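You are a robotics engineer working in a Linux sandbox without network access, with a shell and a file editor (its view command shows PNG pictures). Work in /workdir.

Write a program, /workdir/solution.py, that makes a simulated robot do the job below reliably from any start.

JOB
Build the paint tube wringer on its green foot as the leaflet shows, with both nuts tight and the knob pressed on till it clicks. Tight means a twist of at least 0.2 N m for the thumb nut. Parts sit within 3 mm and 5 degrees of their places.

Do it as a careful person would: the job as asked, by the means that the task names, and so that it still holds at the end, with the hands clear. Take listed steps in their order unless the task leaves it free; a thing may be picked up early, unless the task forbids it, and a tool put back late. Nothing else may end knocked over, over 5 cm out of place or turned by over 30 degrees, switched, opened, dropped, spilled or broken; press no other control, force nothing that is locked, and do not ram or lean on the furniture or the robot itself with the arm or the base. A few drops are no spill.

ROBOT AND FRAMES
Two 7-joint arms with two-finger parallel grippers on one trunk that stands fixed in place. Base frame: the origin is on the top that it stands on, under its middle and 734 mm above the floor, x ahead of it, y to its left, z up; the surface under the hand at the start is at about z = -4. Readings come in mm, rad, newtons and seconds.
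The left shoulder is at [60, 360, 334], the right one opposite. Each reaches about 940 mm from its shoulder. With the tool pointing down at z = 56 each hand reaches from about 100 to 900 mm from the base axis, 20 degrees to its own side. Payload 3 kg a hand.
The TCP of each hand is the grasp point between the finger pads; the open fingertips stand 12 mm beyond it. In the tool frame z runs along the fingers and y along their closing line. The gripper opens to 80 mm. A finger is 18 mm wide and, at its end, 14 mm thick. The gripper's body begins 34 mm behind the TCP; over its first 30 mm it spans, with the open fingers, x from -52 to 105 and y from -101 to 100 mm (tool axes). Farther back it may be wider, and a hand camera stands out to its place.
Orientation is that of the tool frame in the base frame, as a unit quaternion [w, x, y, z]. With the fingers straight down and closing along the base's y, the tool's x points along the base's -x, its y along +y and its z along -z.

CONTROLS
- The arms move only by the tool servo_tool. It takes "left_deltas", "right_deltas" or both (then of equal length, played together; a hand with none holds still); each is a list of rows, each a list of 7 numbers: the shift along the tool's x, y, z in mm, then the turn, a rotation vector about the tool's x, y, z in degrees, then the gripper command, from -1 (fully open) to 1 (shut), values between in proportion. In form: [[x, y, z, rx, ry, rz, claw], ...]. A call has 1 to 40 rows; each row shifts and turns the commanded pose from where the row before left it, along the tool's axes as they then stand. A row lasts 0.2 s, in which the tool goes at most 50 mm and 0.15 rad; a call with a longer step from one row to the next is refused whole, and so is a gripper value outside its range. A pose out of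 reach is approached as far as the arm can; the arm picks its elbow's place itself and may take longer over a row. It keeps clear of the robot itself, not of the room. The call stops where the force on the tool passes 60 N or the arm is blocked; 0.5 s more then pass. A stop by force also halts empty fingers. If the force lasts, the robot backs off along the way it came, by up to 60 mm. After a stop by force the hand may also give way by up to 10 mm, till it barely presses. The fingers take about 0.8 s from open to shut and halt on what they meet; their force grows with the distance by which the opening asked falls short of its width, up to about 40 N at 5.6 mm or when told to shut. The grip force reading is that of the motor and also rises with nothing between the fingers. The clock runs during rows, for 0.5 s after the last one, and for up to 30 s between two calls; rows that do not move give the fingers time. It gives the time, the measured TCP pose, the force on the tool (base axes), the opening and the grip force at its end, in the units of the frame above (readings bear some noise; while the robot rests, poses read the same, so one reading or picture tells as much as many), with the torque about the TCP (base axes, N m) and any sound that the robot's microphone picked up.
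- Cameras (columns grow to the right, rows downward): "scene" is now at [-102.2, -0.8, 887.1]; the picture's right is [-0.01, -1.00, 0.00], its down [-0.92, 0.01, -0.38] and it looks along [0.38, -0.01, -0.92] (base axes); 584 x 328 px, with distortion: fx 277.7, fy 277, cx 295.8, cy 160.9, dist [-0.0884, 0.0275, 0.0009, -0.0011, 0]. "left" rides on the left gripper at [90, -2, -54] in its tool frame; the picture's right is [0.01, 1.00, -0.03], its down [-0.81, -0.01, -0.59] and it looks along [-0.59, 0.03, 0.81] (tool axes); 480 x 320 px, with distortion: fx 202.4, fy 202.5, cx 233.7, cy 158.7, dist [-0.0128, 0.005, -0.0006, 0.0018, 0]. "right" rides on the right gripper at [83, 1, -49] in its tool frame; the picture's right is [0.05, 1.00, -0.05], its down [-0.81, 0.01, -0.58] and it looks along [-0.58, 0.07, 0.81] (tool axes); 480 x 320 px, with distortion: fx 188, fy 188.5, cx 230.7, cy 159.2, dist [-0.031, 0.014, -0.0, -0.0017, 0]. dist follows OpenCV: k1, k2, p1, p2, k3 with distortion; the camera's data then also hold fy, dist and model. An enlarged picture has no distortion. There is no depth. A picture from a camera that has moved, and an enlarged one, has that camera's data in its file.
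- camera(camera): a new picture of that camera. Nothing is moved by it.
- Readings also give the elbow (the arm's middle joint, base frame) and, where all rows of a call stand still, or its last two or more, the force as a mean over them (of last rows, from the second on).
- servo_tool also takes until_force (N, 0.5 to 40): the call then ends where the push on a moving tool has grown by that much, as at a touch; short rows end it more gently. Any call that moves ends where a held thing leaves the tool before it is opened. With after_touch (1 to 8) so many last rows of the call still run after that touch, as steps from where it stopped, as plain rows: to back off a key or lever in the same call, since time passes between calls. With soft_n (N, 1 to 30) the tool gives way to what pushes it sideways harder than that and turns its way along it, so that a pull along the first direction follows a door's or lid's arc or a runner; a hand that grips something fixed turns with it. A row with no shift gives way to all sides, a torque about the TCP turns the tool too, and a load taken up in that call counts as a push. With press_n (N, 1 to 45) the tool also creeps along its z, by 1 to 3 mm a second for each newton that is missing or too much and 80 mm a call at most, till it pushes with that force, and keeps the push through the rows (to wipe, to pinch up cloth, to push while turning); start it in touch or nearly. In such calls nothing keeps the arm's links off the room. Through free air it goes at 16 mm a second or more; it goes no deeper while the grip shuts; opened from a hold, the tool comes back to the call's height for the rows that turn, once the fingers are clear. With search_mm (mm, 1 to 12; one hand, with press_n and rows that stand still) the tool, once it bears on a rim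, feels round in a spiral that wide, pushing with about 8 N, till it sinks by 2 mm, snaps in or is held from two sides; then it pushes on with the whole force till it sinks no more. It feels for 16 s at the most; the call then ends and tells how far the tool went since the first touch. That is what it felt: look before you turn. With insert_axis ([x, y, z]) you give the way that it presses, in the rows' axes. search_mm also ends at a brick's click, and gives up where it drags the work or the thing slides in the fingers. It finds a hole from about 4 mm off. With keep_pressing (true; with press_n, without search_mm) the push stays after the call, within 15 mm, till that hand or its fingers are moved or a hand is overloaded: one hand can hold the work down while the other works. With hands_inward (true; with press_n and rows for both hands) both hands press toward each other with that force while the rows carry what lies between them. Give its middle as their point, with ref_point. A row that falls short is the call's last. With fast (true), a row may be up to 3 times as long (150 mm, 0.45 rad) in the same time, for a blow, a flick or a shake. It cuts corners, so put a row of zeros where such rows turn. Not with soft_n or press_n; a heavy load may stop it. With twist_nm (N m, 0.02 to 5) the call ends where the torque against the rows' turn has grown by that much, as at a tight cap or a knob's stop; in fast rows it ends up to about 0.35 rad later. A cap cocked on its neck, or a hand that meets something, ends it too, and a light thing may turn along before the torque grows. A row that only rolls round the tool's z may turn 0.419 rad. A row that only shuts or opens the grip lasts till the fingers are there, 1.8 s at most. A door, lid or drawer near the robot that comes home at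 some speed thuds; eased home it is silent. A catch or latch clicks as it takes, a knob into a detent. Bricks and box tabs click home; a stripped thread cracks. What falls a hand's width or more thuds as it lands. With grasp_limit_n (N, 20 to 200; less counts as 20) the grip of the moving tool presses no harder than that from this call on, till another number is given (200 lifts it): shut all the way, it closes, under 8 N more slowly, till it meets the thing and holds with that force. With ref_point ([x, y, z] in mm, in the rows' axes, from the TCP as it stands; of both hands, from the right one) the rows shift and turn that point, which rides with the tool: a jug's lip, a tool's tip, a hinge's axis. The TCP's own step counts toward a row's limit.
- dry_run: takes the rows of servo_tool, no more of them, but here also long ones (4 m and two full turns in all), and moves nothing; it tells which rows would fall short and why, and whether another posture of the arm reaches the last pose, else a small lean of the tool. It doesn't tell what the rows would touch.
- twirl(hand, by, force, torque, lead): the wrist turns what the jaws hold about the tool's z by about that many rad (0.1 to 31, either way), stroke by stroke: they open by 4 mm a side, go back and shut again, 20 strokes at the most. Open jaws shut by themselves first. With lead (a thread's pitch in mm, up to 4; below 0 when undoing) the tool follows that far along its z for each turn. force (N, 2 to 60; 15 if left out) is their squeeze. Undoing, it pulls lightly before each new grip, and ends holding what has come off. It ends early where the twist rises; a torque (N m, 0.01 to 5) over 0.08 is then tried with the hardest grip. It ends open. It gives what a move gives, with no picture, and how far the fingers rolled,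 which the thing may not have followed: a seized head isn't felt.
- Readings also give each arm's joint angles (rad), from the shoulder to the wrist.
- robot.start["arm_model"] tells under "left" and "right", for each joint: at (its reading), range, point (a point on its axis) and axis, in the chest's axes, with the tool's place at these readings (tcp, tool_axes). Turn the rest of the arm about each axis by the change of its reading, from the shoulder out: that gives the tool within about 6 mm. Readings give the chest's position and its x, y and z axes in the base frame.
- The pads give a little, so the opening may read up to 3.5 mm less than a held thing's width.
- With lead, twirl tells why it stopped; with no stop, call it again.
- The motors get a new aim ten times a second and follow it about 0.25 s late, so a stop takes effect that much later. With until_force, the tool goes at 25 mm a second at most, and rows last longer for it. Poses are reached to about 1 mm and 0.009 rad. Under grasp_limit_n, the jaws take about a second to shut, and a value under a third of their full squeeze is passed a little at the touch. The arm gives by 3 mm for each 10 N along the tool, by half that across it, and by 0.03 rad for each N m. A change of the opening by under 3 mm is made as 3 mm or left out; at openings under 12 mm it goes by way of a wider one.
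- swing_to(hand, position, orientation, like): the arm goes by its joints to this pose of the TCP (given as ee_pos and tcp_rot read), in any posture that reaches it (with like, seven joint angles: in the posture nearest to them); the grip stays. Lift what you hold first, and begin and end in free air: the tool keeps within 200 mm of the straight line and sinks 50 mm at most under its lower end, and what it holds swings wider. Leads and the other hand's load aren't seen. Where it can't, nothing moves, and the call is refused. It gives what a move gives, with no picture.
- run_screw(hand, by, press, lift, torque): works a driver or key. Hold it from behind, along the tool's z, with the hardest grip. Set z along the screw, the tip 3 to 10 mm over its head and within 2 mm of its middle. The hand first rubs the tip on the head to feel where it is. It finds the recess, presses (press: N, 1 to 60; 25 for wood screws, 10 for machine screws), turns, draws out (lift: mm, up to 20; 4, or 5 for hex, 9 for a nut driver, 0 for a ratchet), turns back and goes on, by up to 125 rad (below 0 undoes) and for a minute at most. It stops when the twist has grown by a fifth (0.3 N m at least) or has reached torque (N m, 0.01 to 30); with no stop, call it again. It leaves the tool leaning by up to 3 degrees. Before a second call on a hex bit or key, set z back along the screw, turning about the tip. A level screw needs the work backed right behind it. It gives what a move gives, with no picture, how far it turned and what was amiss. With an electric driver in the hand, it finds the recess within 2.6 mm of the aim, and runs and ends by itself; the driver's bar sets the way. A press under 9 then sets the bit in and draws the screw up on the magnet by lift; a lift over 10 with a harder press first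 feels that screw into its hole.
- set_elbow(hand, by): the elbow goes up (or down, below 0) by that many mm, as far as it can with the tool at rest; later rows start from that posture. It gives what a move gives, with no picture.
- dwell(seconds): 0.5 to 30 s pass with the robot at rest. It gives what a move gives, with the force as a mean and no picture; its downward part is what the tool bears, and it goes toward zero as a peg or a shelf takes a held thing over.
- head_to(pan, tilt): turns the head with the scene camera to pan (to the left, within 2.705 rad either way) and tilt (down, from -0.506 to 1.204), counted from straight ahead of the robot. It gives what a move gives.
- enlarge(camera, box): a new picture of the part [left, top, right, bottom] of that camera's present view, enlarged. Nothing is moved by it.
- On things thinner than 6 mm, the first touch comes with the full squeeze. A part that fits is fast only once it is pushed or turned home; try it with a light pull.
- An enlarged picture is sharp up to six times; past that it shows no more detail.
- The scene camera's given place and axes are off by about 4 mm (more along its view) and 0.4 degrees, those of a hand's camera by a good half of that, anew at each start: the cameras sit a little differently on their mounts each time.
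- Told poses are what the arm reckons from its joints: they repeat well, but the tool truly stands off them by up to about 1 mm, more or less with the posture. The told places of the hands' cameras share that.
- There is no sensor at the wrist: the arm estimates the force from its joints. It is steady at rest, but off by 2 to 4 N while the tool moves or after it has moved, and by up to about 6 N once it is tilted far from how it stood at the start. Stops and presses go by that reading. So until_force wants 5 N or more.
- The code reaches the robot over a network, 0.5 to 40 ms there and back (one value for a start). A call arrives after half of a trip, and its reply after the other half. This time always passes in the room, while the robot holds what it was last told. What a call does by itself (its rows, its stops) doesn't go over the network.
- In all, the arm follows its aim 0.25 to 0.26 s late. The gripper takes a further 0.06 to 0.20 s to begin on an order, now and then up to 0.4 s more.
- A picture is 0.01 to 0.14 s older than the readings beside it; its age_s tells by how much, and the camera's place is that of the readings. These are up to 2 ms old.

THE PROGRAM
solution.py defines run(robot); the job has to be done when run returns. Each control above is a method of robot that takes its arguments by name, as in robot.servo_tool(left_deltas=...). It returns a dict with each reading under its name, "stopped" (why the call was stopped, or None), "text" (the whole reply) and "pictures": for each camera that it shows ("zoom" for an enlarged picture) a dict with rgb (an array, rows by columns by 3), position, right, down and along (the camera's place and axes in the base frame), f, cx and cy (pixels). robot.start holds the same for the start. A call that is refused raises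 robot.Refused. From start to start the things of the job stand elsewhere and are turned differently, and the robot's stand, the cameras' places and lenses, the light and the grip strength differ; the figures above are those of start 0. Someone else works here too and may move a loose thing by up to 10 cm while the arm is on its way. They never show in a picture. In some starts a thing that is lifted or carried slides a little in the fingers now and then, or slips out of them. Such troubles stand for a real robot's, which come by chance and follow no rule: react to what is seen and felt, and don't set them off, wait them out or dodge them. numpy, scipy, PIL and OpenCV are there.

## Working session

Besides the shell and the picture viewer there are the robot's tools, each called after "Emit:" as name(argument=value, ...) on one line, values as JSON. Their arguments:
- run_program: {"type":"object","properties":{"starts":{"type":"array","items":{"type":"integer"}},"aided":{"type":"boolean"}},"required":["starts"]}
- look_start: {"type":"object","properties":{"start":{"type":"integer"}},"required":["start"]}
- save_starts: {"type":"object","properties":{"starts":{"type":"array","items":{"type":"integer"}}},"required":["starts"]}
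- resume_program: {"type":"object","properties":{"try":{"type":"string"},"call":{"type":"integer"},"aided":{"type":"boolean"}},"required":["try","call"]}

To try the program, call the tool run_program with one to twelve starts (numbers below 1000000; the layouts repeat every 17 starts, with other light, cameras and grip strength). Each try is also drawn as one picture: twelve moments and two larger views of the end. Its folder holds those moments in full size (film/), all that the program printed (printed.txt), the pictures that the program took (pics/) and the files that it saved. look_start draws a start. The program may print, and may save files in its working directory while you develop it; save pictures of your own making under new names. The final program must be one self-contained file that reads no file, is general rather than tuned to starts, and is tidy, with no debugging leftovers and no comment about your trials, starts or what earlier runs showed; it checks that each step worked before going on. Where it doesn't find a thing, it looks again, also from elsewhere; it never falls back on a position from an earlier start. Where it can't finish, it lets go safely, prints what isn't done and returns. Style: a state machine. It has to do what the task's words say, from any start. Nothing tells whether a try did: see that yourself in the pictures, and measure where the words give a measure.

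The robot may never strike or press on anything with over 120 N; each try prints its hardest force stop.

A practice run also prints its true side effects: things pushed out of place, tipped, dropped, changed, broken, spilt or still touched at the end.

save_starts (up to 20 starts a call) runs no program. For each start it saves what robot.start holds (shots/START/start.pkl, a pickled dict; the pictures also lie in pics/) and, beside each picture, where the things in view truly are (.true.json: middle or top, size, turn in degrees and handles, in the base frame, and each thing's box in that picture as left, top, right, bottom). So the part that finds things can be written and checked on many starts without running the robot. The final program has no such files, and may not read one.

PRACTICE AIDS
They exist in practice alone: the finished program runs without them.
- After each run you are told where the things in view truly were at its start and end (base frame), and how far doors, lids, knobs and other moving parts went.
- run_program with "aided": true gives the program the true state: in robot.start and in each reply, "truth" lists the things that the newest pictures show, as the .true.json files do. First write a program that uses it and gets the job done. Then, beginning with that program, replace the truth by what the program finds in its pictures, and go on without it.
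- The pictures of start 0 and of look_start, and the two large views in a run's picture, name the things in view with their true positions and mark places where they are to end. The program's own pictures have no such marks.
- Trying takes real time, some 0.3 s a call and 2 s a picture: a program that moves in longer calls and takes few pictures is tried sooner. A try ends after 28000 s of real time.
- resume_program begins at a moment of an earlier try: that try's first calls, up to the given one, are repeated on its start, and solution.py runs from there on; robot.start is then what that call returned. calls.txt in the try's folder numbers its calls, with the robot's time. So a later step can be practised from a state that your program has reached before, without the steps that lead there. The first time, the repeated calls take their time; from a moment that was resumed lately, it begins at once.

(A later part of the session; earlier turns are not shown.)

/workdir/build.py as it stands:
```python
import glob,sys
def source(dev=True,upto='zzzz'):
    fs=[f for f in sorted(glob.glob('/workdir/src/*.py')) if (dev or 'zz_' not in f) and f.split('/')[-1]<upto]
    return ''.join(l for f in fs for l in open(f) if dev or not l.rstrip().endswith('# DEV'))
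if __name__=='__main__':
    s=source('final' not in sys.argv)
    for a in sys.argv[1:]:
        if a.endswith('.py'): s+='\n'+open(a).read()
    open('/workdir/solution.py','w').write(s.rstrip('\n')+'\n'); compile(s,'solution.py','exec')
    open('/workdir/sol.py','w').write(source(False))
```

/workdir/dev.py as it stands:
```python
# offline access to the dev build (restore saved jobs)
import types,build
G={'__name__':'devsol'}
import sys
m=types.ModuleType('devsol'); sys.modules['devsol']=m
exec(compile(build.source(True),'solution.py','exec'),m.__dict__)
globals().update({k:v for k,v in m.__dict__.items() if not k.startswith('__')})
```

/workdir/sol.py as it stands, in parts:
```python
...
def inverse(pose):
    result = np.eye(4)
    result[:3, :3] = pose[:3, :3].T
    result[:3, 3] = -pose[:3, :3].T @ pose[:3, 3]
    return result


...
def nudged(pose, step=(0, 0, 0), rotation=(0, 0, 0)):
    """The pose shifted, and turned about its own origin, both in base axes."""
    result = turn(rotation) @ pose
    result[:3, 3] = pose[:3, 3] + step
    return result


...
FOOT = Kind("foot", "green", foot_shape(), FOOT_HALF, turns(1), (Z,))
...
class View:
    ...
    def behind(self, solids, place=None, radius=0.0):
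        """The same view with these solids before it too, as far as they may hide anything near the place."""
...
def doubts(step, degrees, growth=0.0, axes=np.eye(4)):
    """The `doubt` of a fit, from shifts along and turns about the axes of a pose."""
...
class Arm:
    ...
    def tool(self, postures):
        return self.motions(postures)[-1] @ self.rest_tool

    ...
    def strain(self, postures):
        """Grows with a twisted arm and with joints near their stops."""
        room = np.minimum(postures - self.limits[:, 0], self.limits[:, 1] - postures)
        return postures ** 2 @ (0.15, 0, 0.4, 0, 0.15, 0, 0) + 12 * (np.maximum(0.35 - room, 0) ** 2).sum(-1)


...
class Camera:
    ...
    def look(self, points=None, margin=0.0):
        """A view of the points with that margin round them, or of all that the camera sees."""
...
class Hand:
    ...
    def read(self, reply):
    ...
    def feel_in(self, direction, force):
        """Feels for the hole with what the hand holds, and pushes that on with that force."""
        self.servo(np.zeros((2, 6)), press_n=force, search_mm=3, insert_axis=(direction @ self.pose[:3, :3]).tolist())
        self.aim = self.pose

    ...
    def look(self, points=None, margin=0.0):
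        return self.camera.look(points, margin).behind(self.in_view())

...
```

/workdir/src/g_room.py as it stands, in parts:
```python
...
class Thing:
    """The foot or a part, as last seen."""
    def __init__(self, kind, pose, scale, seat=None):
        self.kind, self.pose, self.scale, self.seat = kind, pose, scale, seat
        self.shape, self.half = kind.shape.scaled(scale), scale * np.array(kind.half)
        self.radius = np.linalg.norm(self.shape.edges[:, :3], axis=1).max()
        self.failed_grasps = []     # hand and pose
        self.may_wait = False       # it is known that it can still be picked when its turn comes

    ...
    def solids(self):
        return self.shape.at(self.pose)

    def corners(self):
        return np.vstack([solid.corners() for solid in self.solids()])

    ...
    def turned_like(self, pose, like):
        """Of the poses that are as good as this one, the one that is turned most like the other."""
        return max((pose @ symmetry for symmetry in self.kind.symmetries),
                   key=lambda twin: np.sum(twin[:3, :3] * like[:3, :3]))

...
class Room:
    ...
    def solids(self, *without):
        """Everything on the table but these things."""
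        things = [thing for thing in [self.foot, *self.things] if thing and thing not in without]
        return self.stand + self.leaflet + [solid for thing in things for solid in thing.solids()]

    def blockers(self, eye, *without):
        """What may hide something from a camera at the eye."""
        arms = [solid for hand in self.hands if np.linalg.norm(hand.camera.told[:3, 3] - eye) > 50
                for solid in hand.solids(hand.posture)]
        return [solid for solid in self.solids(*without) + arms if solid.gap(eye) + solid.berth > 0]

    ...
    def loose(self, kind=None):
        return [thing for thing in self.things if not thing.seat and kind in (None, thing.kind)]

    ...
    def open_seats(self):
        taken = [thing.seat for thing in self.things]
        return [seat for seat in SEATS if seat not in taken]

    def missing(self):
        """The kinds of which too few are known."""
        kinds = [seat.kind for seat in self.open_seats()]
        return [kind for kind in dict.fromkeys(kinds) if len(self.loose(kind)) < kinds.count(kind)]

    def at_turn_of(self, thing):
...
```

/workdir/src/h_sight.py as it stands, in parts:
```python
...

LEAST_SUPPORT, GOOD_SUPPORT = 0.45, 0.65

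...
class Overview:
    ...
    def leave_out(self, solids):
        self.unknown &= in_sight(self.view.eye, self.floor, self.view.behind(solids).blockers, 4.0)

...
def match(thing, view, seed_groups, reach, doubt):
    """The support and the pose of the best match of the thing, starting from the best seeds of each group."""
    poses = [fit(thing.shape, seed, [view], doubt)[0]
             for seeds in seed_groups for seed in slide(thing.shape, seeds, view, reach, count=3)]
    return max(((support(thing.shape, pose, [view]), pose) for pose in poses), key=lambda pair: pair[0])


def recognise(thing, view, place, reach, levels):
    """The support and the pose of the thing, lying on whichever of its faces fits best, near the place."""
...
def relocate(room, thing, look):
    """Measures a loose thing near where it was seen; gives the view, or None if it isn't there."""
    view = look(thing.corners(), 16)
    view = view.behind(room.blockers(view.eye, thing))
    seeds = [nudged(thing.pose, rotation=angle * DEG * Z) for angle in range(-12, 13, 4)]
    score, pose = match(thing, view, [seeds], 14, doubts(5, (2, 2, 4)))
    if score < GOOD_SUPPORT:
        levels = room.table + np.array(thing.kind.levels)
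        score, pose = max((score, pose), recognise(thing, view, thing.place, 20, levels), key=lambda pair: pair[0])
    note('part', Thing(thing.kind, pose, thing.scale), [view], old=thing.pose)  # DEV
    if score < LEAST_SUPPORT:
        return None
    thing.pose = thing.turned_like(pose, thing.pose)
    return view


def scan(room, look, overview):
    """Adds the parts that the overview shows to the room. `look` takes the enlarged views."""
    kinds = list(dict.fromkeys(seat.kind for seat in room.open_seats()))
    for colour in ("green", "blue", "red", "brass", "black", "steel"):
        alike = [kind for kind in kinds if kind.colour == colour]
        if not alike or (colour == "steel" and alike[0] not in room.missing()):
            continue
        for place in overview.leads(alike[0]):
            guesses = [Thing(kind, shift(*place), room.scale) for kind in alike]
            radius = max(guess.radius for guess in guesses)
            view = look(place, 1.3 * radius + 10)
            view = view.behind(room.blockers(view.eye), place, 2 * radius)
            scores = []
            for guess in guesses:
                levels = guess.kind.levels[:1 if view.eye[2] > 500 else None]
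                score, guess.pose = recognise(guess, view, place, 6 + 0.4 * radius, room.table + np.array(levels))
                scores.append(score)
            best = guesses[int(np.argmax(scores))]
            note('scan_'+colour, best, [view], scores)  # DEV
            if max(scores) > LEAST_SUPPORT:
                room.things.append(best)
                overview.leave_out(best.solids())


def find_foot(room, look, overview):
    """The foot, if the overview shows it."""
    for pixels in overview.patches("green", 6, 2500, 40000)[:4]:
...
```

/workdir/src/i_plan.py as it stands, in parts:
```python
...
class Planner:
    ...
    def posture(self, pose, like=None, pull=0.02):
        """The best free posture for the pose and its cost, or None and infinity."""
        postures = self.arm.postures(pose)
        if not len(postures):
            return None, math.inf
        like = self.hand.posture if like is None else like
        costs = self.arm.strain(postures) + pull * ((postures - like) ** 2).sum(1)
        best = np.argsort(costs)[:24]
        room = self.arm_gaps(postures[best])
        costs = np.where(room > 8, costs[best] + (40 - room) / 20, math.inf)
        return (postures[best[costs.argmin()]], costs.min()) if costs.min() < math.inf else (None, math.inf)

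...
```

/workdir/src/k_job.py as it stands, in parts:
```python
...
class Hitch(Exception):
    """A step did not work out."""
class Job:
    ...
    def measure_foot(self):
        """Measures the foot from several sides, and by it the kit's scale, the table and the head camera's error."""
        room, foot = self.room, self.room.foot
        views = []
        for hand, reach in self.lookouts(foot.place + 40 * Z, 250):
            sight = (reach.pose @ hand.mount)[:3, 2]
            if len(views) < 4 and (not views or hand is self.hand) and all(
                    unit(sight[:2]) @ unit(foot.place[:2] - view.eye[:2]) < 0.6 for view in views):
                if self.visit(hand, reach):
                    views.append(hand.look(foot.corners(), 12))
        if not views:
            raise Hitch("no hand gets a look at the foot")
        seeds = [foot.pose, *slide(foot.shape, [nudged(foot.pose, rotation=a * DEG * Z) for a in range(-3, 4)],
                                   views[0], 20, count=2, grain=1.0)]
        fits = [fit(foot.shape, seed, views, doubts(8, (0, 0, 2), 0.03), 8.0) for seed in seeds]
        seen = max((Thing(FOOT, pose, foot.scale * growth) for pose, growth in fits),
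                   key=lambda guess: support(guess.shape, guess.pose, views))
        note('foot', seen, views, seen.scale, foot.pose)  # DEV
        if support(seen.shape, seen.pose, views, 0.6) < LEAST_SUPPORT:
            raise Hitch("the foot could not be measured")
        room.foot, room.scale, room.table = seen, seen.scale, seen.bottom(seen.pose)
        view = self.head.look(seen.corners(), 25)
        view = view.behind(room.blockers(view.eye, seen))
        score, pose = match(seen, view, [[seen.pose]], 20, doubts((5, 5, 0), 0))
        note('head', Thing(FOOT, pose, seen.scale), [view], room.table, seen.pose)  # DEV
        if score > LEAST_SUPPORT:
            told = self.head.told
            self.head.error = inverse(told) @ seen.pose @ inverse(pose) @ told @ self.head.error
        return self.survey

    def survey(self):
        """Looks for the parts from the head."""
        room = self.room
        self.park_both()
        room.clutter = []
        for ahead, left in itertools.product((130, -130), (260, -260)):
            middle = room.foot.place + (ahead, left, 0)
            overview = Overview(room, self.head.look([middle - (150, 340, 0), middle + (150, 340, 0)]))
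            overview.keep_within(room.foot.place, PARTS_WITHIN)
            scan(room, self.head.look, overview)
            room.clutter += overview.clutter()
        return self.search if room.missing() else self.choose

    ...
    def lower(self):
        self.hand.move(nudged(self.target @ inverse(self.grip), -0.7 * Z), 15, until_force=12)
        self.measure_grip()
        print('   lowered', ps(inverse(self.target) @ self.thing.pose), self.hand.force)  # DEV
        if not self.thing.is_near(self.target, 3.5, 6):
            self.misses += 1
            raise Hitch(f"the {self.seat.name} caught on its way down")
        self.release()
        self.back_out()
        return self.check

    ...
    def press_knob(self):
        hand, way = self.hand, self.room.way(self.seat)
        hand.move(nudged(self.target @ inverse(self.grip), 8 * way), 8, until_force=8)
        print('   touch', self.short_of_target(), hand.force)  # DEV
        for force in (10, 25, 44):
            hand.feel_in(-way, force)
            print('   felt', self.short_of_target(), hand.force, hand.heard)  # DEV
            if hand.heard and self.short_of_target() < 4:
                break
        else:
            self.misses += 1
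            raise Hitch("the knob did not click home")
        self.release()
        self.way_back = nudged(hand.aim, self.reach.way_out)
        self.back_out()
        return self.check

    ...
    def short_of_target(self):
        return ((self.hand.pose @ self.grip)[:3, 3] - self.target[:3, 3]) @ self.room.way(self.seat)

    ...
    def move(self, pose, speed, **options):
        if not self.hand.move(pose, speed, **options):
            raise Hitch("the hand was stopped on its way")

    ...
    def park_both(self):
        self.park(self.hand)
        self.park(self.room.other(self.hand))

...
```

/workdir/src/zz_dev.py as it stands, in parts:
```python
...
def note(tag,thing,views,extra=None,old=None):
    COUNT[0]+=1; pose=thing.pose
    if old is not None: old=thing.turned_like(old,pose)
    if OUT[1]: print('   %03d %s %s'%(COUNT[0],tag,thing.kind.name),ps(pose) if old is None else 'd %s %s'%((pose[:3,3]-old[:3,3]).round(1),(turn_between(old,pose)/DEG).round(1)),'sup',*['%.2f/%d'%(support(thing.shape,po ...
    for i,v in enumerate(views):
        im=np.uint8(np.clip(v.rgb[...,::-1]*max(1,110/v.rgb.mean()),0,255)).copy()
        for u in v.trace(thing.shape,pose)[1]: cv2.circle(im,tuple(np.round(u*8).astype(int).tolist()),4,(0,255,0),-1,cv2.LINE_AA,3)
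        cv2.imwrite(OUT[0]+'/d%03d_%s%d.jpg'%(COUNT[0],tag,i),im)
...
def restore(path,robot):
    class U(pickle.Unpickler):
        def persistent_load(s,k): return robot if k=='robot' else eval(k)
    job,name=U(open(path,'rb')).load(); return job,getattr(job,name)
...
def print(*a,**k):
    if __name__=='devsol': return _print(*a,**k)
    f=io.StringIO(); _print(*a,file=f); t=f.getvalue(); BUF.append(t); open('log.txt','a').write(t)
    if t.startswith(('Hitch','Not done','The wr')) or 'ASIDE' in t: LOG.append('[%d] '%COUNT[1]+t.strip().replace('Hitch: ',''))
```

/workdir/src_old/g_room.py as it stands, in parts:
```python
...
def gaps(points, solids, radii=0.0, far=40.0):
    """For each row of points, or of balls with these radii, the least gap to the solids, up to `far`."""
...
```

View /workdir/runs/028_start1/film.png

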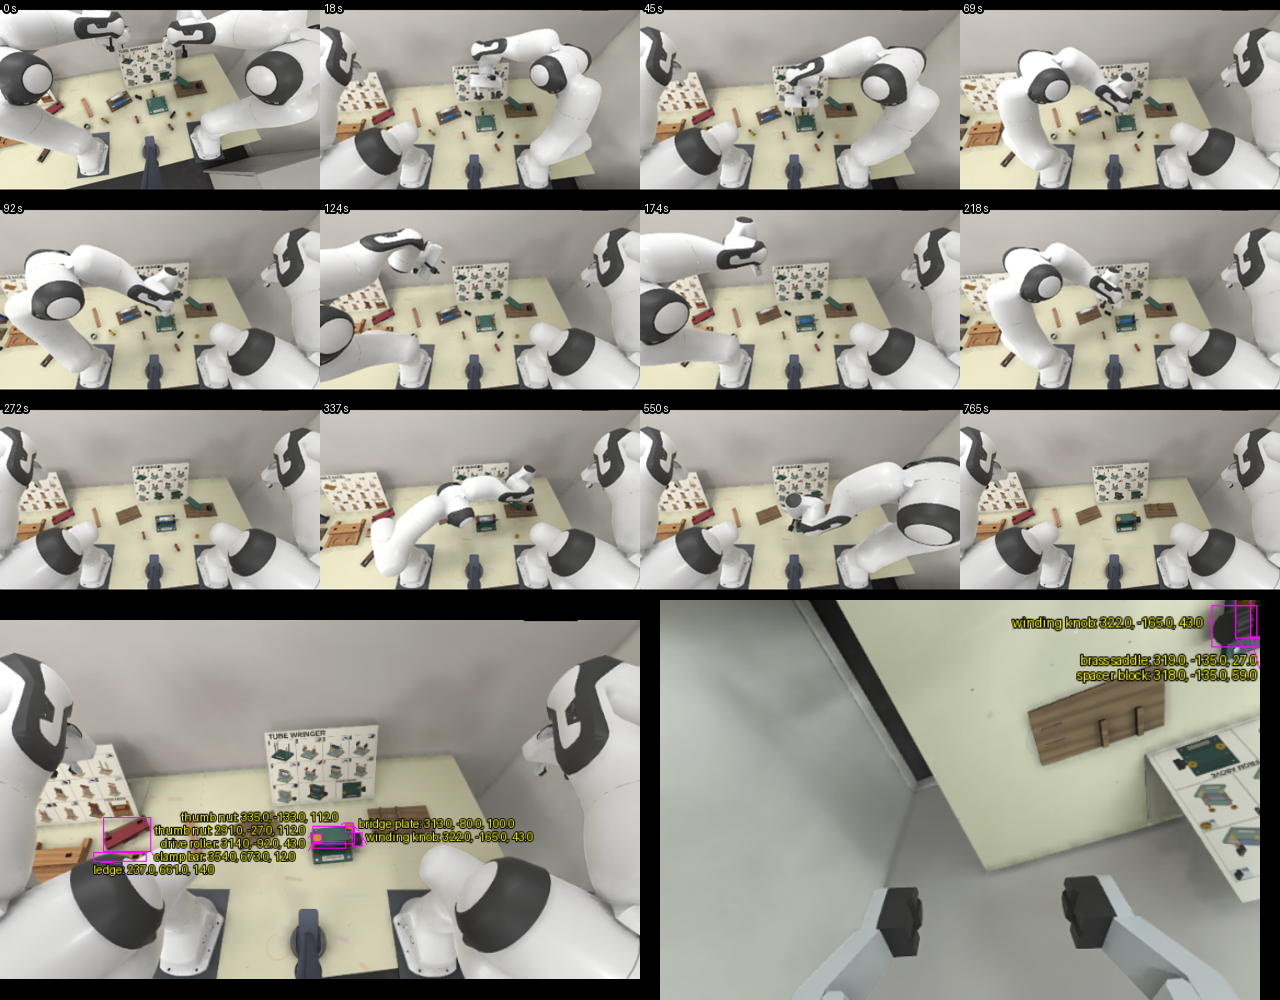

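```bash
cd /workdir; grep -v "scan_" runs/028_start1/log.txt | cut -c1-230 | sed -n '/approach right thumb/,$p' | grep -v "held\|part \|near \|foot foot\|inspect\|grasp$\|carry\|choose"; grep scan_ runs/028_start1/log.txt | sed 's/\] \[[^]]*\] sup/] sup/'; echo; grep -A22 "seek_foot" runs/028_start0/log.txt | sed 's/\] \[[^]]*\] sup/] sup/'
```

```text
[324 356s] approach right thumb nut [ 214. -294.    5.] left cost 4.2 lean 15
[338 369s] align
[343 373s] start_nut
   STOP servo_tool stopped in row 11 (left hand): the force on the tool changed by as much as was asked; the commanded pose now lies on the row's line, as far along as the tool got
   touch 6.678074765197735 [-1.3 -2.1 -0.6]
[347 377s] tighten
   twirl [ 0.9  -0.36 11.02] ['fingers rolled: 17.104']
   STOP twirl the twist at the wrist rose to the torque asked for
   twirl [ 0.8  -0.36  8.32] ['fingers rolled: 15.132']
[352 505s] check
   100 check thumb nut d [0.5 0.4 1.5] [0.4 0.1 1.4] sup 0.96/71 
[353 507s] approach left thumb nut [ 145. -500.    6.] right cost 6.1 lean 15
[371 526s] align
[376 529s] start_nut
   STOP servo_tool stopped in row 12 (right hand): the force on the tool changed by as much as was asked; the commanded pose now lies on the row's line, as far along as the tool got
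   touch 6.935463912119829 [-1.4 -2.3 -3.4]
[380 534s] tighten
   twirl [-0.82  0.41 12.24] ['fingers rolled: 15.882']
   twirl [ 0.38  0.71 10.04] ['fingers rolled: 15.708']
   STOP twirl the twist at the wrist rose to the torque asked for
   twirl [-0.72  0.31  8.94] ['fingers rolled: 0.384']
[386 682s] check
   107 check thumb nut d [0.3 1.  0.4] [-0.2  0.4 -0.4] sup 0.69/62 
[387 682s] approach knob [ 435. -421.   25.] right cost 5.4 lean 16
[401 699s] align
[406 702s] press_knob
   STOP servo_tool stopped in row 26 (right hand): the force on the tool changed by as much as was asked; the commanded pose now lies on the row's line, as far along as the tool got
   touch 20.77923745344292 [-1.6 -3.9 -2.9]
   felt 3.403893322624798 [ 0.8 -3.6 -1. ] []
   felt 3.3376969580469544 [ 0.  -3.5 -0.6] []
    heard: snap
   felt 1.8269262572164784 [-0.6 -7.  -1.2] ['heard: snap']
[412 760s] check
   113 check knob d [-0.2 -0.8  1.3] [1.  0.1 0.2] sup 0.71/72 
[413 760s] finish
The wringer is built.
   004 scan_blue drive roller [362.  179.4  20.2] sup 0.85/179 [0.85]
   005 scan_red top block [226.4  70.5   7.9] sup 0.90/159 [0.9]
   006 scan_brass brass saddle [413.1 -63.5  11.9] sup 0.88/187 [0.88 0.47]
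   007 scan_brass brass saddle [244.7 289.9  12.3] sup 0.84/187 [0.84 0.41]
   008 scan_black spacer block [397.5  47.   11.4] sup 0.85/191 [0.85 0.25]
   009 scan_black spacer block [422.8 182.   11.7] sup 0.41/196 [0.41 0.3 ]
   010 scan_steel top roller [415.1 203.2  20.4] sup 0.73/154 [0.73]
   011 scan_steel top roller [364.  425.6  15.5] sup 0.53/161 [0.53]
   012 scan_steel top roller [370.3 204.8  18.4] sup 0.39/97 [0.39]
   013 scan_green bridge plate [ 482.4 -310.1   17.2] sup 0.91/235 [0.91]
   014 scan_brass thumb nut [ 221.4 -294.4    3.8] sup 0.95/72 [0.26 0.95]
   015 scan_black knob [ 435.3 -420.5   24.7] sup 0.64/133 [0.24 0.64]
   016 scan_black spacer block [ 227.7 -178.8   12.3] sup 0.86/190 [0.86 0.29]
   017 scan_red top block [ 144.2 -150.6    6.5] sup 0.88/157 [0.88]
   018 scan_brass thumb nut [ 144.7 -500.4    6.5] sup 0.97/72 [0.26 0.97]
   019 scan_black spacer block [ 134.9 -723.9   12.2] sup 0.51/190 [0.47 0.34]
   028 scan_black spacer block [208.1 403.6  30.4] sup 0.43/148 [0.39 0.28]
   029 scan_black spacer block [209.2 404.   17. ] sup 0.41/181 [0.37 0.35]
   057 scan_black knob [  22.5 -762.8   23.3] sup 0.39/139 [0.39 0.39]
   058 scan_black spacer block [ 196.2 -716.1   20.2] sup 0.43/163 [0.39 0.31]

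[13 8s] seek_foot
   001 foot foot [345.4   5.1   7.5] sup 0.81/476 [0.81 0.95]
   leaflet 0.89 [529.1  23.7  -3.8] [  0.9 -60.3   0.2] [149.83 211.17  30.17]
[16 12s] measure_foot
   002 foot foot d [-2.2  5.8  1.7] sup 0.62/503 0.80/500 0.74/513 0.73/497 0.944
   003 head foot d [ 1.1 -5.9 -0. ] sup 0.71/102 -2.087
[33 24s] survey
   004 scan_blue drive roller [391.8 276.8  17.3] sup 0.71/182 [0.71]
   005 scan_red top block [287.9 100.5   6.6] sup 0.90/157 [0.9]
   006 scan_red top block [421.7  -2.1   6.5] sup 0.91/145 [0.91]
   007 scan_black spacer block [303.6 281.3  11.2] sup 0.83/195 [0.83 0.3 ]
   008 scan_steel top roller [450.8 249.4  15.1] sup 0.71/164 [0.71]
   009 scan_steel top roller [378.1 197.5  18.9] sup 0.32/166 [0.32]
   010 scan_steel top roller [390.6 276.   19. ] sup 0.66/98 [0.66]
   011 scan_green bridge plate [ 432.2 -254.3   18. ] sup 0.90/235 [0.9]
   012 scan_brass brass saddle [ 399.7 -135.8   10.9] sup 0.88/187 [0.88 0.46]
   013 scan_brass thumb nut [ 271.3 -279.9    4.6] sup 0.89/73 [0.27 0.89]
   014 scan_black knob [ 403.2 -365.3   22. ] sup 0.70/182 [0.24 0.7 ]
   015 scan_black spacer block [ 252.4 -181.6   11.8] sup 0.82/191 [0.82 0.28]
   016 scan_brass brass saddle [ 82.  151.6   9.9] sup 0.87/190 [0.87 0.41]
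   017 scan_black knob [310.8 520.   18.6] sup 0.49/50 [0.3  0.45]
   018 scan_brass thumb nut [ 128.6 -210.4    4.6] sup 0.88/72 [0.28 0.88]
[54 39s] choose
```

```bash
cd /workdir; sed -n 62,66p runs/028_start1/calls.txt | cut -c1-330; python3 - <<'EOF'
p='/workdir/src/h_sight.py'; s=open(p).read()
s=s.replace('''            scores = []
            for guess in guesses:
                levels = guess.kind.levels[:1 if view.eye[2] > 500 else None]
                score, guess.pose = recognise(guess, view, place, 6 + 0.4 * radius, room.table + np.array(levels))
                scores.append(score)
            best = guesses[int(np.argmax(scores))]
            note('scan_'+colour, best, [view], scores)  # DEV
            if max(scores) > LEAST_SUPPORT:
                room.things.append(best)
                overview.leave_out(best.solids())
''','''            for guess in guesses:
                levels = room.table + np.array(guess.kind.levels[:1 if view.eye[2] > 500 else None])
                guess.support, guess.pose = recognise(guess, view, place, 6 + 0.4 * radius, levels)
            best = max(guesses, key=lambda guess: guess.support)
            note('scan_'+colour, best, [view], [guess.support for guess in guesses])  # DEV
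            if best.support > LEAST_SUPPORT and all(gaps(best.place, thing.solids()) > 3 for thing in room.things):
                room.things.append(best)
                overview.leave_out(best.solids())
    for kind in kinds:
        for thing in sorted(room.loose(kind), key=lambda thing: -thing.support)[room.needs(kind):]:
            if thing.support < GOOD_SUPPORT:
                room.things.remove(thing)
''')
s=s.replace("    thing.pose = thing.turned_like(pose, thing.pose)\n    return view","    thing.pose, thing.support = thing.turned_like(pose, thing.pose), score\n    return view")
s=s.replace("LEAST_SUPPORT, GOOD_SUPPORT = 0.45, 0.65","LEAST_SUPPORT, GOOD_SUPPORT = 0.48, 0.65")
open(p,'w').write(s)
p='/workdir/src/g_room.py'; s=open(p).read()
s=s.replace('''        kinds = [seat.kind for seat in self.open_seats()]
        return [kind for kind in dict.fromkeys(kinds) if len(self.loose(kind)) < kinds.count(kind)]
''','''        return [seat.kind for seat in self.open_seats() if len(self.loose(seat.kind)) < self.needs(seat.kind)]
''').replace('''    def missing(self):''','''    def needs(self, kind):
        return sum(seat.kind is kind for seat in self.open_seats())

    def missing(self):''').replace('''        self.failed_grasps = []  ''','''        self.support = 0.0          # how well the pictures bear it out
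        self.failed_grasps = []  ''')
open(p,'w').write(s)
p='/workdir/src/k_job.py'; s=open(p).read()
a=s.index("        view = self.head.look(seen.corners(), 25)"); b=s.index("    def survey")
s=s[:a]+'''        return self.true_up_head

    def true_up_head(self):
        """Finds the head camera's error from where it sees the foot."""
        head, foot = self.head, self.room.foot
        self.park_both()
        view = head.look(foot.corners(), 25)
        view = view.behind(self.room.blockers(view.eye, foot))
        score, pose = match(foot, view, [[foot.pose]], 20, doubts((5, 5, 0), 0))
        note('head', Thing(FOOT, pose, foot.scale), [view], self.room.table, foot.pose)  # DEV
        if score > LEAST_SUPPORT:
            head.error = inverse(head.told) @ foot.pose @ inverse(pose) @ head.told @ head.error
        return self.survey

'''+s[b:]
s=s.replace("and by it the kit's scale, the table and the head camera's error.","and by it the kit's scale and the table's height.")
a=s.index("        for force in (10, 25, 44):"); b=s.index('            self.misses += 1\n            raise Hitch("the knob')
s=s[:a]+'''        hand.feel_in(-way, 10)
        print('   felt', self.short_of_target(), hand.force, hand.heard)  # DEV
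        for force in (25, 40):
            if not hand.heard and self.short_of_target() < 12:
                hand.move(nudged(hand.aim, -(self.short_of_target() + 12) * way), 8, until_force=force)
                print('   pushed', self.short_of_target(), hand.force, hand.heard)  # DEV
        if not hand.heard:
'''+s[b:]
open(p,'w').write(s)
p='/workdir/src/i_plan.py'; s=open(p).read()
s=s.replace('''        costs = self.arm.strain(postures) + pull * ((postures - like) ** 2).sum(1)
''','''        across = max(0.0, -self.hand.side * pose[1, 3] / 250)
        costs = self.arm.strain(postures) + pull * ((postures - like) ** 2).sum(1) + across ** 2
''')
open(p,'w').write(s)
EOF
python3 build.py
```

```text
62 50.5 s enlarge
63 54.5 s swing_to
64 55.7 s swing_to
65 56.7 s dwell
66 60.1 s swing_to
```

Emit:
run_program(starts=[0,2,3,4,5,6], aided=true)

```text
start 0: the program ran to its end; ended at 749 s after 437 calls; force stops 0; side effects: none; picture: runs/029_start0/film.png
truly, at the start (base frame, mm): brass saddle middle [399.0, -136.0, 11.0], turned -42.0 degrees; brass saddle middle [80.0, 152.0, 11.0], turned 47.0 degrees; spacer block middle [303.0, 283.0, 11.0], turned 25.0 degrees; spacer block middle [251.0, -183.0, 11.0], turned -107.0 degrees; top block middle [287.0, 101.0, 6.0], turned 166.0 degrees; top block middle [422.0, -2.0, 6.0], turned 58.0 degrees; drive roller middle [386.0, 268.0, 17.0], turned 153.0 degrees; top roller middle [449.0, 251.0, 17.0], turned -27.0 degrees; bridge plate middle [432.0, -255.0, 18.0], turned -89.0 degrees; thumb nut middle [127.0, -212.0, 3.0], turned -162.0 degrees; thumb nut middle [270.0, -281.0, 3.0], turned -48.0 degrees; winding knob middle [401.0, -366.0, 24.0], turned 29.0 degrees; leaflet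 middle [616.0, 30.0, 129.0], turned -91.0 degrees; roller board middle [419.0, 266.0, 2.0], turned -117.0 degrees; bridge board middle [402.0, -292.0, 5.0], turned -89.0 degrees
truly, at the end (base frame, mm): brass saddle middle [339.0, -38.0, 22.0], turned 85.0 degrees; spacer block middle [338.0, -38.0, 50.0], turned -95.0 degrees; top block middle [339.0, -38.0, 74.0], turned -95.0 degrees; drive roller middle [342.0, 0.0, 36.0], turned 175.0 degrees; top roller middle [343.0, 11.0, 64.0], turned -5.0 degrees; bridge plate middle [343.0, 11.0, 87.0], turned -95.0 degrees; thumb nut middle [333.0, 61.0, 98.0], turned 156.0 degrees; thumb nut middle [353.0, -39.0, 98.0], turned -22.0 degrees; winding knob middle [336.0, -65.0, 36.0], turned -5.0 degrees; steel cup middle [315.0, 528.0, 11.0], turned -86.0 degrees; steel cup middle [351.0, 643.0, 11.0], turned -60.0 degrees
774s 437 calls; [171] the arm did not go the planned way. | [174] the arm did not go the planned way. | [177] the arm did not go the planned way. | [181] the arm did not go the planned way. | [222] the top block needs another grasp. | [268] the top block sits badly in the fingers. | [341] the arm did not go the planned way. | [344] the arm did not go the planned way. | [347] the arm did not go the planned way. | [351] the arm did not go the planned way. | [355] the arm did not go the planned way. | [437] The wringer is built.

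start 2: the program ran to its end; ended at 664 s after 558 calls; force stops 0; side effects: wr bridge is still touched; picture: runs/029_start2/film.png
truly, at the start (base frame, mm): brass saddle middle [269.0, -284.0, 4.0], turned 151.0 degrees; brass saddle middle [180.0, -293.0, 4.0], turned -136.0 degrees; spacer block middle [389.0, -296.0, 4.0], turned 30.0 degrees; spacer block middle [380.0, -529.0, 4.0], turned 86.0 degrees; drive roller middle [318.0, -148.0, 11.0], turned 25.0 degrees; top roller middle [365.0, -113.0, 11.0], turned 25.0 degrees; bridge plate middle [320.0, -706.0, 11.0], turned -71.0 degrees; thumb nut middle [304.0, -353.0, -3.0], turned 107.0 degrees; thumb nut middle [448.0, -695.0, -3.0], turned 22.0 degrees; winding knob middle [321.0, -815.0, 17.0], turned 123.0 degrees; leaflet middle [592.0, -469.0, 118.0], turned -93.0 degrees; head rail middle [420.0, 43.0, -4.0], turned -29.0 degrees; roller board middle [340.0, -126.0, -4.0], turned -65.0 degrees
truly, at the end (base frame, mm): brass saddle middle [306.0, -503.0, 15.0], turned -93.0 degrees; brass saddle middle [311.0, -405.0, 15.0], turned -93.0 degrees; spacer block middle [306.0, -502.0, 44.0], turned -94.0 degrees; spacer block middle [311.0, -405.0, 44.0], turned 86.0 degrees; top block middle [311.0, -406.0, 67.0], turned -93.0 degrees; top block middle [306.0, -503.0, 67.0], turned 86.0 degrees; drive roller middle [308.0, -465.0, 29.0], turned 177.0 degrees; top roller middle [309.0, -453.0, 58.0], turned 177.0 degrees; bridge plate middle [465.0, -419.0, 161.0], turned 127.0 degrees; thumb nut middle [304.0, -353.0, -3.0], turned 107.0 degrees; thumb nut middle [448.0, -695.0, -3.0], turned 22.0 degrees; leaflet middle [592.0, -469.0, 118.0], turned -93.0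 degrees; roller board middle [337.0, -127.0, -4.0], turned -65.0 degrees; bridge board middle [305.0, -751.0, -1.0], turned -71.0 degrees; easel base middle [379.0, 524.0, 7.0], turned -93.0 degrees
696s 558 calls; was stopped on its way. | [428] the arm did not go the planned way. | [468] the arm did not go the planned way. | [471] the arm did not go the planned way. | [474] the arm did not go the planned way. | [477] the arm did not go the planned way. | [480] the arm did not go the planned way. | [494] the left top block caught on its way down. | [524] the arm did not go the planned way. | [527] the arm did not go the planned way. | [534] the arm did not go the planned way. | [538] the arm did not go the planned way. | [540] the bridge plate sits badly in the fingers. | [543] the arm did not go the planned way. | [546] the arm did not go the planned way. | [549] the arm did not go the planned way. | [552] the arm did not go the planned way. | [555] the arm did not go the planned way. | [558] the arm did not go the planned way. | [558] Not done: bridge plate, right thumb nut, left thumb nut, knob

start 3: the program ran to its end; ended at 637 s after 437 calls; force stops 0; side effects: wr nut1 is still touched; picture: runs/029_start3/film.png
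truly, at the start (base frame, mm): brass saddle middle [276.0, -212.0, 10.0], turned 147.0 degrees; brass saddle middle [147.0, -75.0, 10.0], turned -119.0 degrees; spacer block middle [429.0, -281.0, 10.0], turned -110.0 degrees; spacer block middle [233.0, -603.0, 10.0], turned 74.0 degrees; top block middle [520.0, -482.0, 4.0], turned 13.0 degrees; top block middle [184.0, -32.0, 4.0], turned 106.0 degrees; drive roller middle [397.0, -143.0, 17.0], turned 37.0 degrees; top roller middle [455.0, -146.0, 17.0], turned 165.0 degrees; bridge plate middle [432.0, -499.0, 15.0], turned 98.0 degrees; thumb nut middle [533.0, -705.0, 1.0], turned 159.0 degrees; thumb nut middle [338.0, -460.0, 9.0], turned 98.0 degrees; winding knob middle [342.0, -594.0, 23.0], turned 160.0 degrees; leaflet middle [628.0, -259.0, 118.0], turned -85.0 degrees; roller board middle [428.0, -139.0, 0.0], turned -105.0 degrees; bridge board middle [370.0, -522.0, 2.0], turned -110.0 degrees
truly, at the end (base frame, mm): brass saddle middle [349.0, -378.0, 22.0], turned 94.0 degrees; brass saddle middle [341.0, -269.0, 22.0], turned -86.0 degrees; spacer block middle [341.0, -269.0, 54.0], turned -86.0 degrees; spacer block middle [349.0, -378.0, 54.0], turned 94.0 degrees; top block middle [349.0, -377.0, 81.0], turned 94.0 degrees; drive roller middle [346.0, -337.0, 38.0], turned -176.0 degrees; bridge plate middle [345.0, -323.0, 96.0], turned -86.0 degrees; thumb nut middle [364.0, -377.0, 107.0], turned 80.0 degrees; thumb nut middle [472.0, -239.0, 345.0], turned -29.0 degrees; winding knob middle [342.0, -594.0, 23.0], turned 160.0 degrees; leaflet middle [628.0, -259.0, 118.0], turned -85.0 degrees; roller board middle [428.0, -138.0, 0.0], turned -105.0 degrees; easel base middle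 [292.0, 656.0, 11.0], turned -86.0 degrees
608s 437 calls; [96] the arm did not go the planned way. | [122] the arm did not go the planned way. | [163] the drive roller needs another grasp. | [170] the drive roller needs another grasp. | [404] the arm did not go the planned way. | [407] the arm did not go the planned way. | [410] the arm did not go the planned way. | [413] the arm did not go the planned way. | [416] the arm did not go the planned way. | [421] the arm did not go the planned way. | [424] the arm did not go the planned way. | [427] the arm did not go the planned way. | [430] the arm did not go the planned way. | [434] the arm did not go the planned way. | [437] the arm did not go the planned way. | [437] Not done: left thumb nut, knob

start 4: the program ran to its end; ended at 373 s after 402 calls; force stops 0; side effects: wr crown1 is still touched; picture: runs/029_start4/film.png
truly, at the start (base frame, mm): brass saddle middle [257.0, 127.0, 8.0], turned -128.0 degrees; brass saddle middle [194.0, -19.0, 8.0], turned 144.0 degrees; spacer block middle [493.0, 444.0, 8.0], turned -73.0 degrees; spacer block middle [470.0, 124.0, 8.0], turned 144.0 degrees; top block middle [526.0, 342.0, 3.0], turned 139.0 degrees; top block middle [363.0, 6.0, 3.0], turned 78.0 degrees; drive roller middle [380.0, 272.0, 15.0], turned -10.0 degrees; top roller middle [447.0, 272.0, 15.0], turned 170.0 degrees; bridge plate middle [413.0, -130.0, 14.0], turned -87.0 degrees; thumb nut middle [108.0, -210.0, 0.0], turned 144.0 degrees; thumb nut middle [302.0, -318.0, 0.0], turned 13.0 degrees; winding knob middle [405.0, -234.0, 21.0], turned -179.0 degrees; leaflet middle [637.0, 73.0, 120.0], turned -97.0 degrees; head rail middle [485.0, 599.0, -2.0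], turned -34.0 degrees; roller board middle [415.0, 278.0, -2.0], turned -100.0 degrees; steel cup middle [400.0, 709.0, 7.0], turned -84.0 degrees
truly, at the end (base frame, mm): brass saddle middle [341.0, 41.0, 20.0], turned -97.0 degrees; spacer block middle [353.0, 147.0, 51.0], turned 83.0 degrees; spacer block middle [340.0, 41.0, 51.0], turned 83.0 degrees; top block middle [341.0, 40.0, 77.0], turned 83.0 degrees; top block middle [353.0, 150.0, 122.0], turned -97.0 degrees; drive roller middle [346.0, 81.0, 35.0], turned 173.0 degrees; top roller middle [347.0, 93.0, 66.0], turned -7.0 degrees; bridge plate middle [413.0, -130.0, 14.0], turned -87.0 degrees; thumb nut middle [108.0, -210.0, 0.0], turned 144.0 degrees; thumb nut middle [302.0, -318.0, 0.0], turned 13.0 degrees; winding knob middle [405.0, -234.0, 21.0], turned -179.0 degrees; roller board middle [414.0, 278.0, -2.0], turned -100.0 degrees; leaflet middle [637.0, 73.0, 120.0], turned -97.0 degrees; bridge board middle [406.0, -153.0, 1.0], turned -91.0 degrees
419s 402 calls; [52] [52 40s] approach ASIDE top block [364.   6.  -1.] right cost 4.9 lean 15 | [134] the drive roller needs another grasp. | [203] the left spacer block caught on its way down. | [292] the left top block caught on its way down. | [303] the left top block caught on its way down. | [314] the left top block caught on its way down. | [325] the left top block caught on its way down. | [336] the left top block caught on its way down. | [347] the left top block caught on its way down. | [358] the left top block caught on its way down. | [369] the left top block caught on its way down. | [380] the left top block caught on its way down. | [391] the left top block caught on its way down. | [402] the left top block caught on its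 way down. | [402] Not done: left top block, bridge plate, right thumb nut, left thumb nut, knob

start 5: the program ran to its end; ended at 737 s after 518 calls; force stops 0; side effects: none; picture: runs/029_start5/film.png
truly, at the start (base frame, mm): brass saddle middle [104.0, 215.0, 14.0], turned 115.0 degrees; brass saddle middle [193.0, 181.0, 14.0], turned -10.0 degrees; spacer block middle [167.0, -87.0, 14.0], turned 11.0 degrees; spacer block middle [300.0, 188.0, 14.0], turned -35.0 degrees; top block middle [413.0, -31.0, 9.0], turned -49.0 degrees; top block middle [498.0, -273.0, 9.0], turned -118.0 degrees; drive roller middle [301.0, 305.0, 21.0], turned -1.0 degrees; top roller middle [364.0, 332.0, 21.0], turned 3.0 degrees; bridge plate middle [347.0, -212.0, 21.0], turned 76.0 degrees; thumb nut middle [212.0, 50.0, 6.0], turned -1.0 degrees; thumb nut middle [99.0, -227.0, 6.0], turned 113.0 degrees; winding knob middle [324.0, -315.0, 27.0], turned 141.0 degrees; leaflet middle [574.0, 83.0, 136.0], turned -87.0 degrees; head rail middle [449.0, 599.0, 5.0], turned -28.0 degrees; steel cup middle [269.0, 584.0, 13.0], turned -129.0 degrees; roller board middle [331.0, 331.0, 5.0], turned -87.0 degrees
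truly, at the end (base frame, mm): brass saddle middle [325.0, 0.0, 26.0], turned 90.0 degrees; spacer block middle [325.0, 1.0, 55.0], turned -90.0 degrees; top block middle [324.0, 1.0, 79.0], turned -90.0 degrees; drive roller middle [325.0, 40.0, 40.0], turned 180.0 degrees; top roller middle [325.0, 51.0, 69.0], turned 0.0 degrees; bridge plate middle [325.0, 51.0, 93.0], turned 90.0 degrees; thumb nut middle [339.0, 1.0, 103.0], turned 153.0 degrees; thumb nut middle [99.0, -227.0, 6.0], turned 113.0 degrees; winding knob middle [324.0, -315.0, 27.0], turned 136.0 degrees; leaflet middle [574.0, 83.0, 136.0], turned -87.0 degrees; bridge board middle [334.0, -238.0, 8.0], turned -96.0 degrees; roller board middle [331.0, 330.0, 5.0], turned -87.0 degrees
686s 518 calls; . | [264] the arm did not go the planned way. | [268] the arm did not go the planned way. | [272] the arm did not go the planned way. | [275] the arm did not go the planned way. | [279] the arm did not go the planned way. | [283] the arm did not go the planned way. | [286] the arm did not go the planned way. | [297] the drive roller caught on its way down. | [373] the hand was stopped on its way. | [508] no hand can get at the thumb nut. | [509] no hand can get at the thumb nut. | [510] no hand can get at the thumb nut. | [511] no hand can get at the thumb nut. | [512] no hand can get at the thumb nut. | [513] no hand can get at the thumb nut. | [514] no hand can get at the thumb nut. | [515] no hand can get at the thumb nut. | [516] no hand can get at the thumb nut. | [517] no hand can get at the thumb nut. | [518] no hand can get at the thumb nut. | [518] Not done: left thumb nut, knob

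start 6: the program ran to its end; ended at 894 s after 436 calls; force stops 0; side effects: none; picture: runs/029_start6/film.png
truly, at the start (base frame, mm): brass saddle middle [156.0, 205.0, 6.0], turned -63.0 degrees; brass saddle middle [254.0, 38.0, 6.0], turned -141.0 degrees; spacer block middle [226.0, -77.0, 6.0], turned -94.0 degrees; spacer block middle [471.0, -164.0, 6.0], turned -122.0 degrees; top block middle [262.0, 343.0, 1.0], turned -76.0 degrees; drive roller middle [368.0, 191.0, 12.0], turned -175.0 degrees; top roller middle [428.0, 207.0, 12.0], turned -175.0 degrees; bridge plate middle [388.0, -250.0, 12.0], turned -105.0 degrees; thumb nut middle [365.0, -457.0, -2.0], turned -16.0 degrees; thumb nut middle [139.0, -82.0, -2.0], turned -87.0 degrees; winding knob middle [335.0, -345.0, 19.0], turned -15.0 degrees; bridge board middle [354.0, -277.0, 0.0], turned -105.0 degrees; leaflet middle [614.0, -41.0, 127.0], turned -85.0 degrees; roller board middle [397.0, 204.0, -3.0], turned -85.0 degrees
truly, at the end (base frame, mm): spacer block middle [327.0, -13.0, 47.0], turned 95.0 degrees; drive roller middle [332.0, -75.0, 32.0], turned -175.0 degrees; top roller middle [331.0, -65.0, 61.0], turned 4.0 degrees; bridge plate middle [331.0, -65.0, 85.0], turned -85.0 degrees; thumb nut middle [350.0, -113.0, 96.0], turned -150.0 degrees; thumb nut middle [312.0, -15.0, 96.0], turned -79.0 degrees; winding knob middle [337.0, -143.0, 32.0], turned -175.0 degrees; bridge board middle [354.0, -277.0, 0.0], turned -105.0 degrees; leaflet middle [614.0, -41.0, 127.0], turned -85.0 degrees; roller board middle [397.0, 204.0, -3.0], turned -85.0 degrees; head rail middle [355.0, 500.0, -3.0], turned 5.0 degrees
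879s 436 calls; [220] the arm did not go the planned way. | [223] the arm did not go the planned way. | [227] the arm did not go the planned way. | [230] the arm did not go the planned way. | [243] the right top block caught on its way down. | [254] the right top block caught on its way down. | [285] the arm did not go the planned way. | [288] the arm did not go the planned way. | [292] the arm did not go the planned way. | [426] the hand was stopped on its way. | [427] no hand can get at the knob. | [428] no hand can get at the knob. | [429] no hand can get at the knob. | [430] no hand can get at the knob. | [431] no hand can get at the knob. | [432] no hand can get at the knob. | [433] no hand can get at the knob. | [434] no hand can get at the knob. | [435] no hand can get at the knob. | [436] no hand can get at the knob. | [436] Not done: knob
```

```bash
cd /workdir; cat runs/029*/log.txt | grep "REFUSED\|STOP swing" | sort | uniq -c; cat > /tmp/t.py <<'EOF'
from dev import *
import glob,re
for d in sorted(glob.glob('/workdir/runs/029*')):
    L=open(d+'/log.txt').read().split('\n'); n=0
    for i,l in enumerate(L):
        if 'planned way' in l and 'recover' in L[i+1]:
            c=int(re.match(r'\[(\d+)',L[i+1]).group(1)); job,_=restore(d+'/job%04d.pkl'%c,None); h=job.hand; n+=1
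            if not h.barred or n%2==0: continue
            a,b=h.posture,h.barred[-1]; T=h.arm.tool(np.linspace(a,b,9))
            print(d[-2:],c,h.name[0],'R' if 'REF' in L[i-1] else '-','held' if job.grip is not None else '',a.round(1),b.round(2),T[0,:3,3].round(),T[-1,:3,3].round(),T[:,2,3].min().round())
EOF
python3 - < /tmp/t.py
```

```text
     62    REFUSED swing_to it found no way there; nothing moved
      1    STOP swing_to stopped (right hand): the held thing left the tool; the commanded pose is now the measured one
t0 171 l R held [-0.6  0.3  1.2  2.6  2.1 -0.3 -1.7] [ 0.62 -0.07  0.18  2.69  0.06  0.5  -0.91] [395. 238. 108.] [347.  61. 157.] 108.0
t0 177 l R held [-0.6  0.3  1.2  2.6  2.1 -0.3 -1.7] [-0.42  0.07  1.12  2.66  1.17  0.11 -1.36] [394. 238. 108.] [435. 104. 152.] 108.0
t0 341 r R held [ 1.   0.2 -0.8  2.8 -2.7 -0.3  0.3] [ 0.6   0.11 -0.08  2.68 -1.34  0.11  0.89] [ 270. -281.   76.] [ 387. -104.  106.] 74.0
t0 347 r R held [ 1.   0.2 -0.8  2.8 -2.7 -0.3  0.3] [ 1.31  0.15 -0.78  2.7  -1.21  0.04  0.78] [ 270. -281.   76.] [ 390. -105.  107.] 75.0
t0 355 r R held [ 2.2  0.4 -1.8  2.6 -2.3 -0.5  1. ] [ 1.29  0.15 -0.67  2.6  -1.15  0.06  1.21] [ 343. -170.  178.] [411. -45. 137.] 128.0
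t2 101 r R held [ 0.3  0.3 -0.2  2.6 -2.7 -0.5 -3. ] [ 0.36 -0.19 -0.66  2.74 -1.96  0.21 -2.08] [ 284. -293.   79.] [ 469. -422.  186.] 79.0
t2 108 r R held [ 0.4  0.2 -0.2  2.7 -2.7 -0.5 -2.9] [ 0.38 -0.16 -0.27  2.69 -2.26  0.02 -2.43] [ 249. -257.  103.] [ 441. -244.  190.] 103.0
t2 219 r R  [-0.8  0.6  1.6  2.7 -1.   0.9 -2.2] [-0.31 -0.03  0.98  2.9  -1.37  0.32 -3.12] [274. -94. 117.] [ 299. -155.   84.] 70.0
t2 343 r R held [-0.4  0.   0.5  2.7  1.7 -0.1 -1.3] [-1.36  0.15  1.13  2.62  2.78 -0.48 -1.43] [ 470. -429.  151.] [ 308. -453.  129.] 124.0
t2 468 r R held [-0.7  0.2  1.   2.7  2.6 -0.4 -0.9] [-0.79 -0.12  0.95  2.75  1.5  -0.08 -0.28] [ 312. -329.  100.] [ 475. -417.  184.] 100.0
t2 474 r R held [-0.7  0.2  1.   2.7  2.6 -0.4 -0.9] [-0.53 -0.44  0.71  2.75  1.44  0.49  0.16] [ 312. -329.  100.] [ 494. -303.  257.] 100.0
t2 480 r R held [-0.7  0.2  1.   2.7  2.6 -0.4 -0.9] [-0.3  -0.1   0.47  2.56  1.23 -0.02 -0.44] [ 312. -329.  100.] [ 576. -367.  267.] 100.0
t2 527 r R held [ 0.1  0.2 -0.8  2.6 -1.2 -0.   0.7] [ 0.69  0.13 -1.19  2.44 -2.58 -0.34  1.45] [ 465. -637.  147.] [ 434. -496.  170.] 147.0
t2 538 r R held [ 1.  -0.1 -1.4  2.6 -2.2 -0.1 -0.4] [ 0.89  0.22 -1.39  2.62 -2.71 -0.52 -2.4 ] [ 460. -418.  170.] [ 308. -454.  136.] 136.0
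t2 546 r R held [ 1.  -0.1 -1.4  2.6 -2.2 -0.1 -0.4] [ 0.12  0.09  0.04  2.89 -0.03  0.16 -1.39] [ 460. -418.  171.] [ 398. -304.   70.] 70.0
t2 552 r R held [ 1.  -0.1 -1.4  2.6 -2.2 -0.1 -0.4] [-0.23  0.09  0.34  2.89 -0.19  0.17 -2.06] [ 460. -418.  171.] [ 398. -304.   70.] 70.0
t3 96 l R held [ 1.   0.6  0.2  2.  -0.2  0.6  0.8] [ 0.87  0.83  0.53  1.43 -0.45  1.01  0.92] [ 276. -212.   89.] [ 276. -332.  149.] 89.0
t3 404 r R held [-0.2 -0.1  0.3  2.8  1.5  0.1 -2.1] [ 0.47 -0.05  0.18  2.71  2.59 -0.42 -1.53] [ 450. -387.  146.] [ 323. -269.  152.] 146.0
t3 410 r R held [-0.2 -0.1  0.3  2.8  1.5  0.1 -2.1] [ 0.58 -0.09 -0.28  2.63  2.49 -0.25 -2.4 ] [ 450. -388.  146.] [ 415. -333.  172.] 146.0
t3 416 r R held [-0.2 -0.1  0.3  2.8  1.5  0.1 -2.1] [ 0.19 -0.07  0.05  2.6   2.7  -0.24 -2.64] [ 450. -388.  146.] [ 415. -333.  172.] 146.0
t3 424 r R held [ 1.1 -1.2 -1.   3.  -1.3  1.2  1.2] [ 0.8  -0.68 -0.51  2.86  0.32  0.78 -0.08] [ 376. -302.  252.] [ 370. -187.  285.] 252.0
t3 430 r R held [ 1.1 -1.2 -1.   3.  -1.3  1.2  1.2] [ 1.36 -0.76 -1.01  2.88  0.36  0.34 -0.08] [ 376. -302.  252.] [ 397. -130.  273.] 248.0
t5 264 l R held [ 0.3  0.3  0.4  2.6  2.5 -0.5 -0.3] [-0.02 -0.07  0.7   2.76  1.71 -0.07  0.17] [299. 276.  88.] [423. 212. 160.] 88.0
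t5 272 l R held [-0.4  0.   0.9  2.4  2.8 -0.4 -1.5] [-0.05 -0.24  0.51  2.58  1.8   0.06 -1.98] [410. 218. 178.] [524. 224. 285.] 178.0
t5 279 l R held [ 0.4  0.2  0.2  2.6  2.3 -0.2 -0.8] [ 0.09 -0.28  0.48  2.7   1.59  0.22 -0.14] [410. 217. 109.] [469. 166. 251.] 109.0
t5 286 l R held [ 0.4  0.1  0.3  2.6  2.4 -0.3 -0.8] [ 1.36 -0.06 -0.59  2.69  1.44  0.   -0.42] [375. 181. 133.] [429. 118. 178.] 133.0
t6 220 r R held [-0.6  0.3  0.6  2.7  2.5 -0.5 -3. ] [-0.16  0.11  0.41  2.7   1.45  0.02 -2.08] [ 246. -434.   71.] [ 465. -332.  108.] 67.0
t6 227 r R held [-0.8  0.2  0.9  2.6  2.2 -0.3 -2.9] [-0.49 -0.2   0.57  2.47  1.35  0.45 -2.04] [ 399. -410.  102.] [ 593. -313.  313.] 102.0
t6 285 l R held [ 0.3  0.3  0.3  2.7  2.4 -0.4 -0.1] [ 0.34  0.17  0.43  2.7   1.45 -0.09 -0.51] [265. 328.  70.] [398. 155.  94.] 69.0
t6 292 l R held [ 0.1  0.2  0.5  2.6  2.3 -0.3 -0.8] [ 0.23  0.12  0.56  2.65  1.39 -0.05 -0.86] [357. 260. 101.] [423. 112. 130.] 101.0
```

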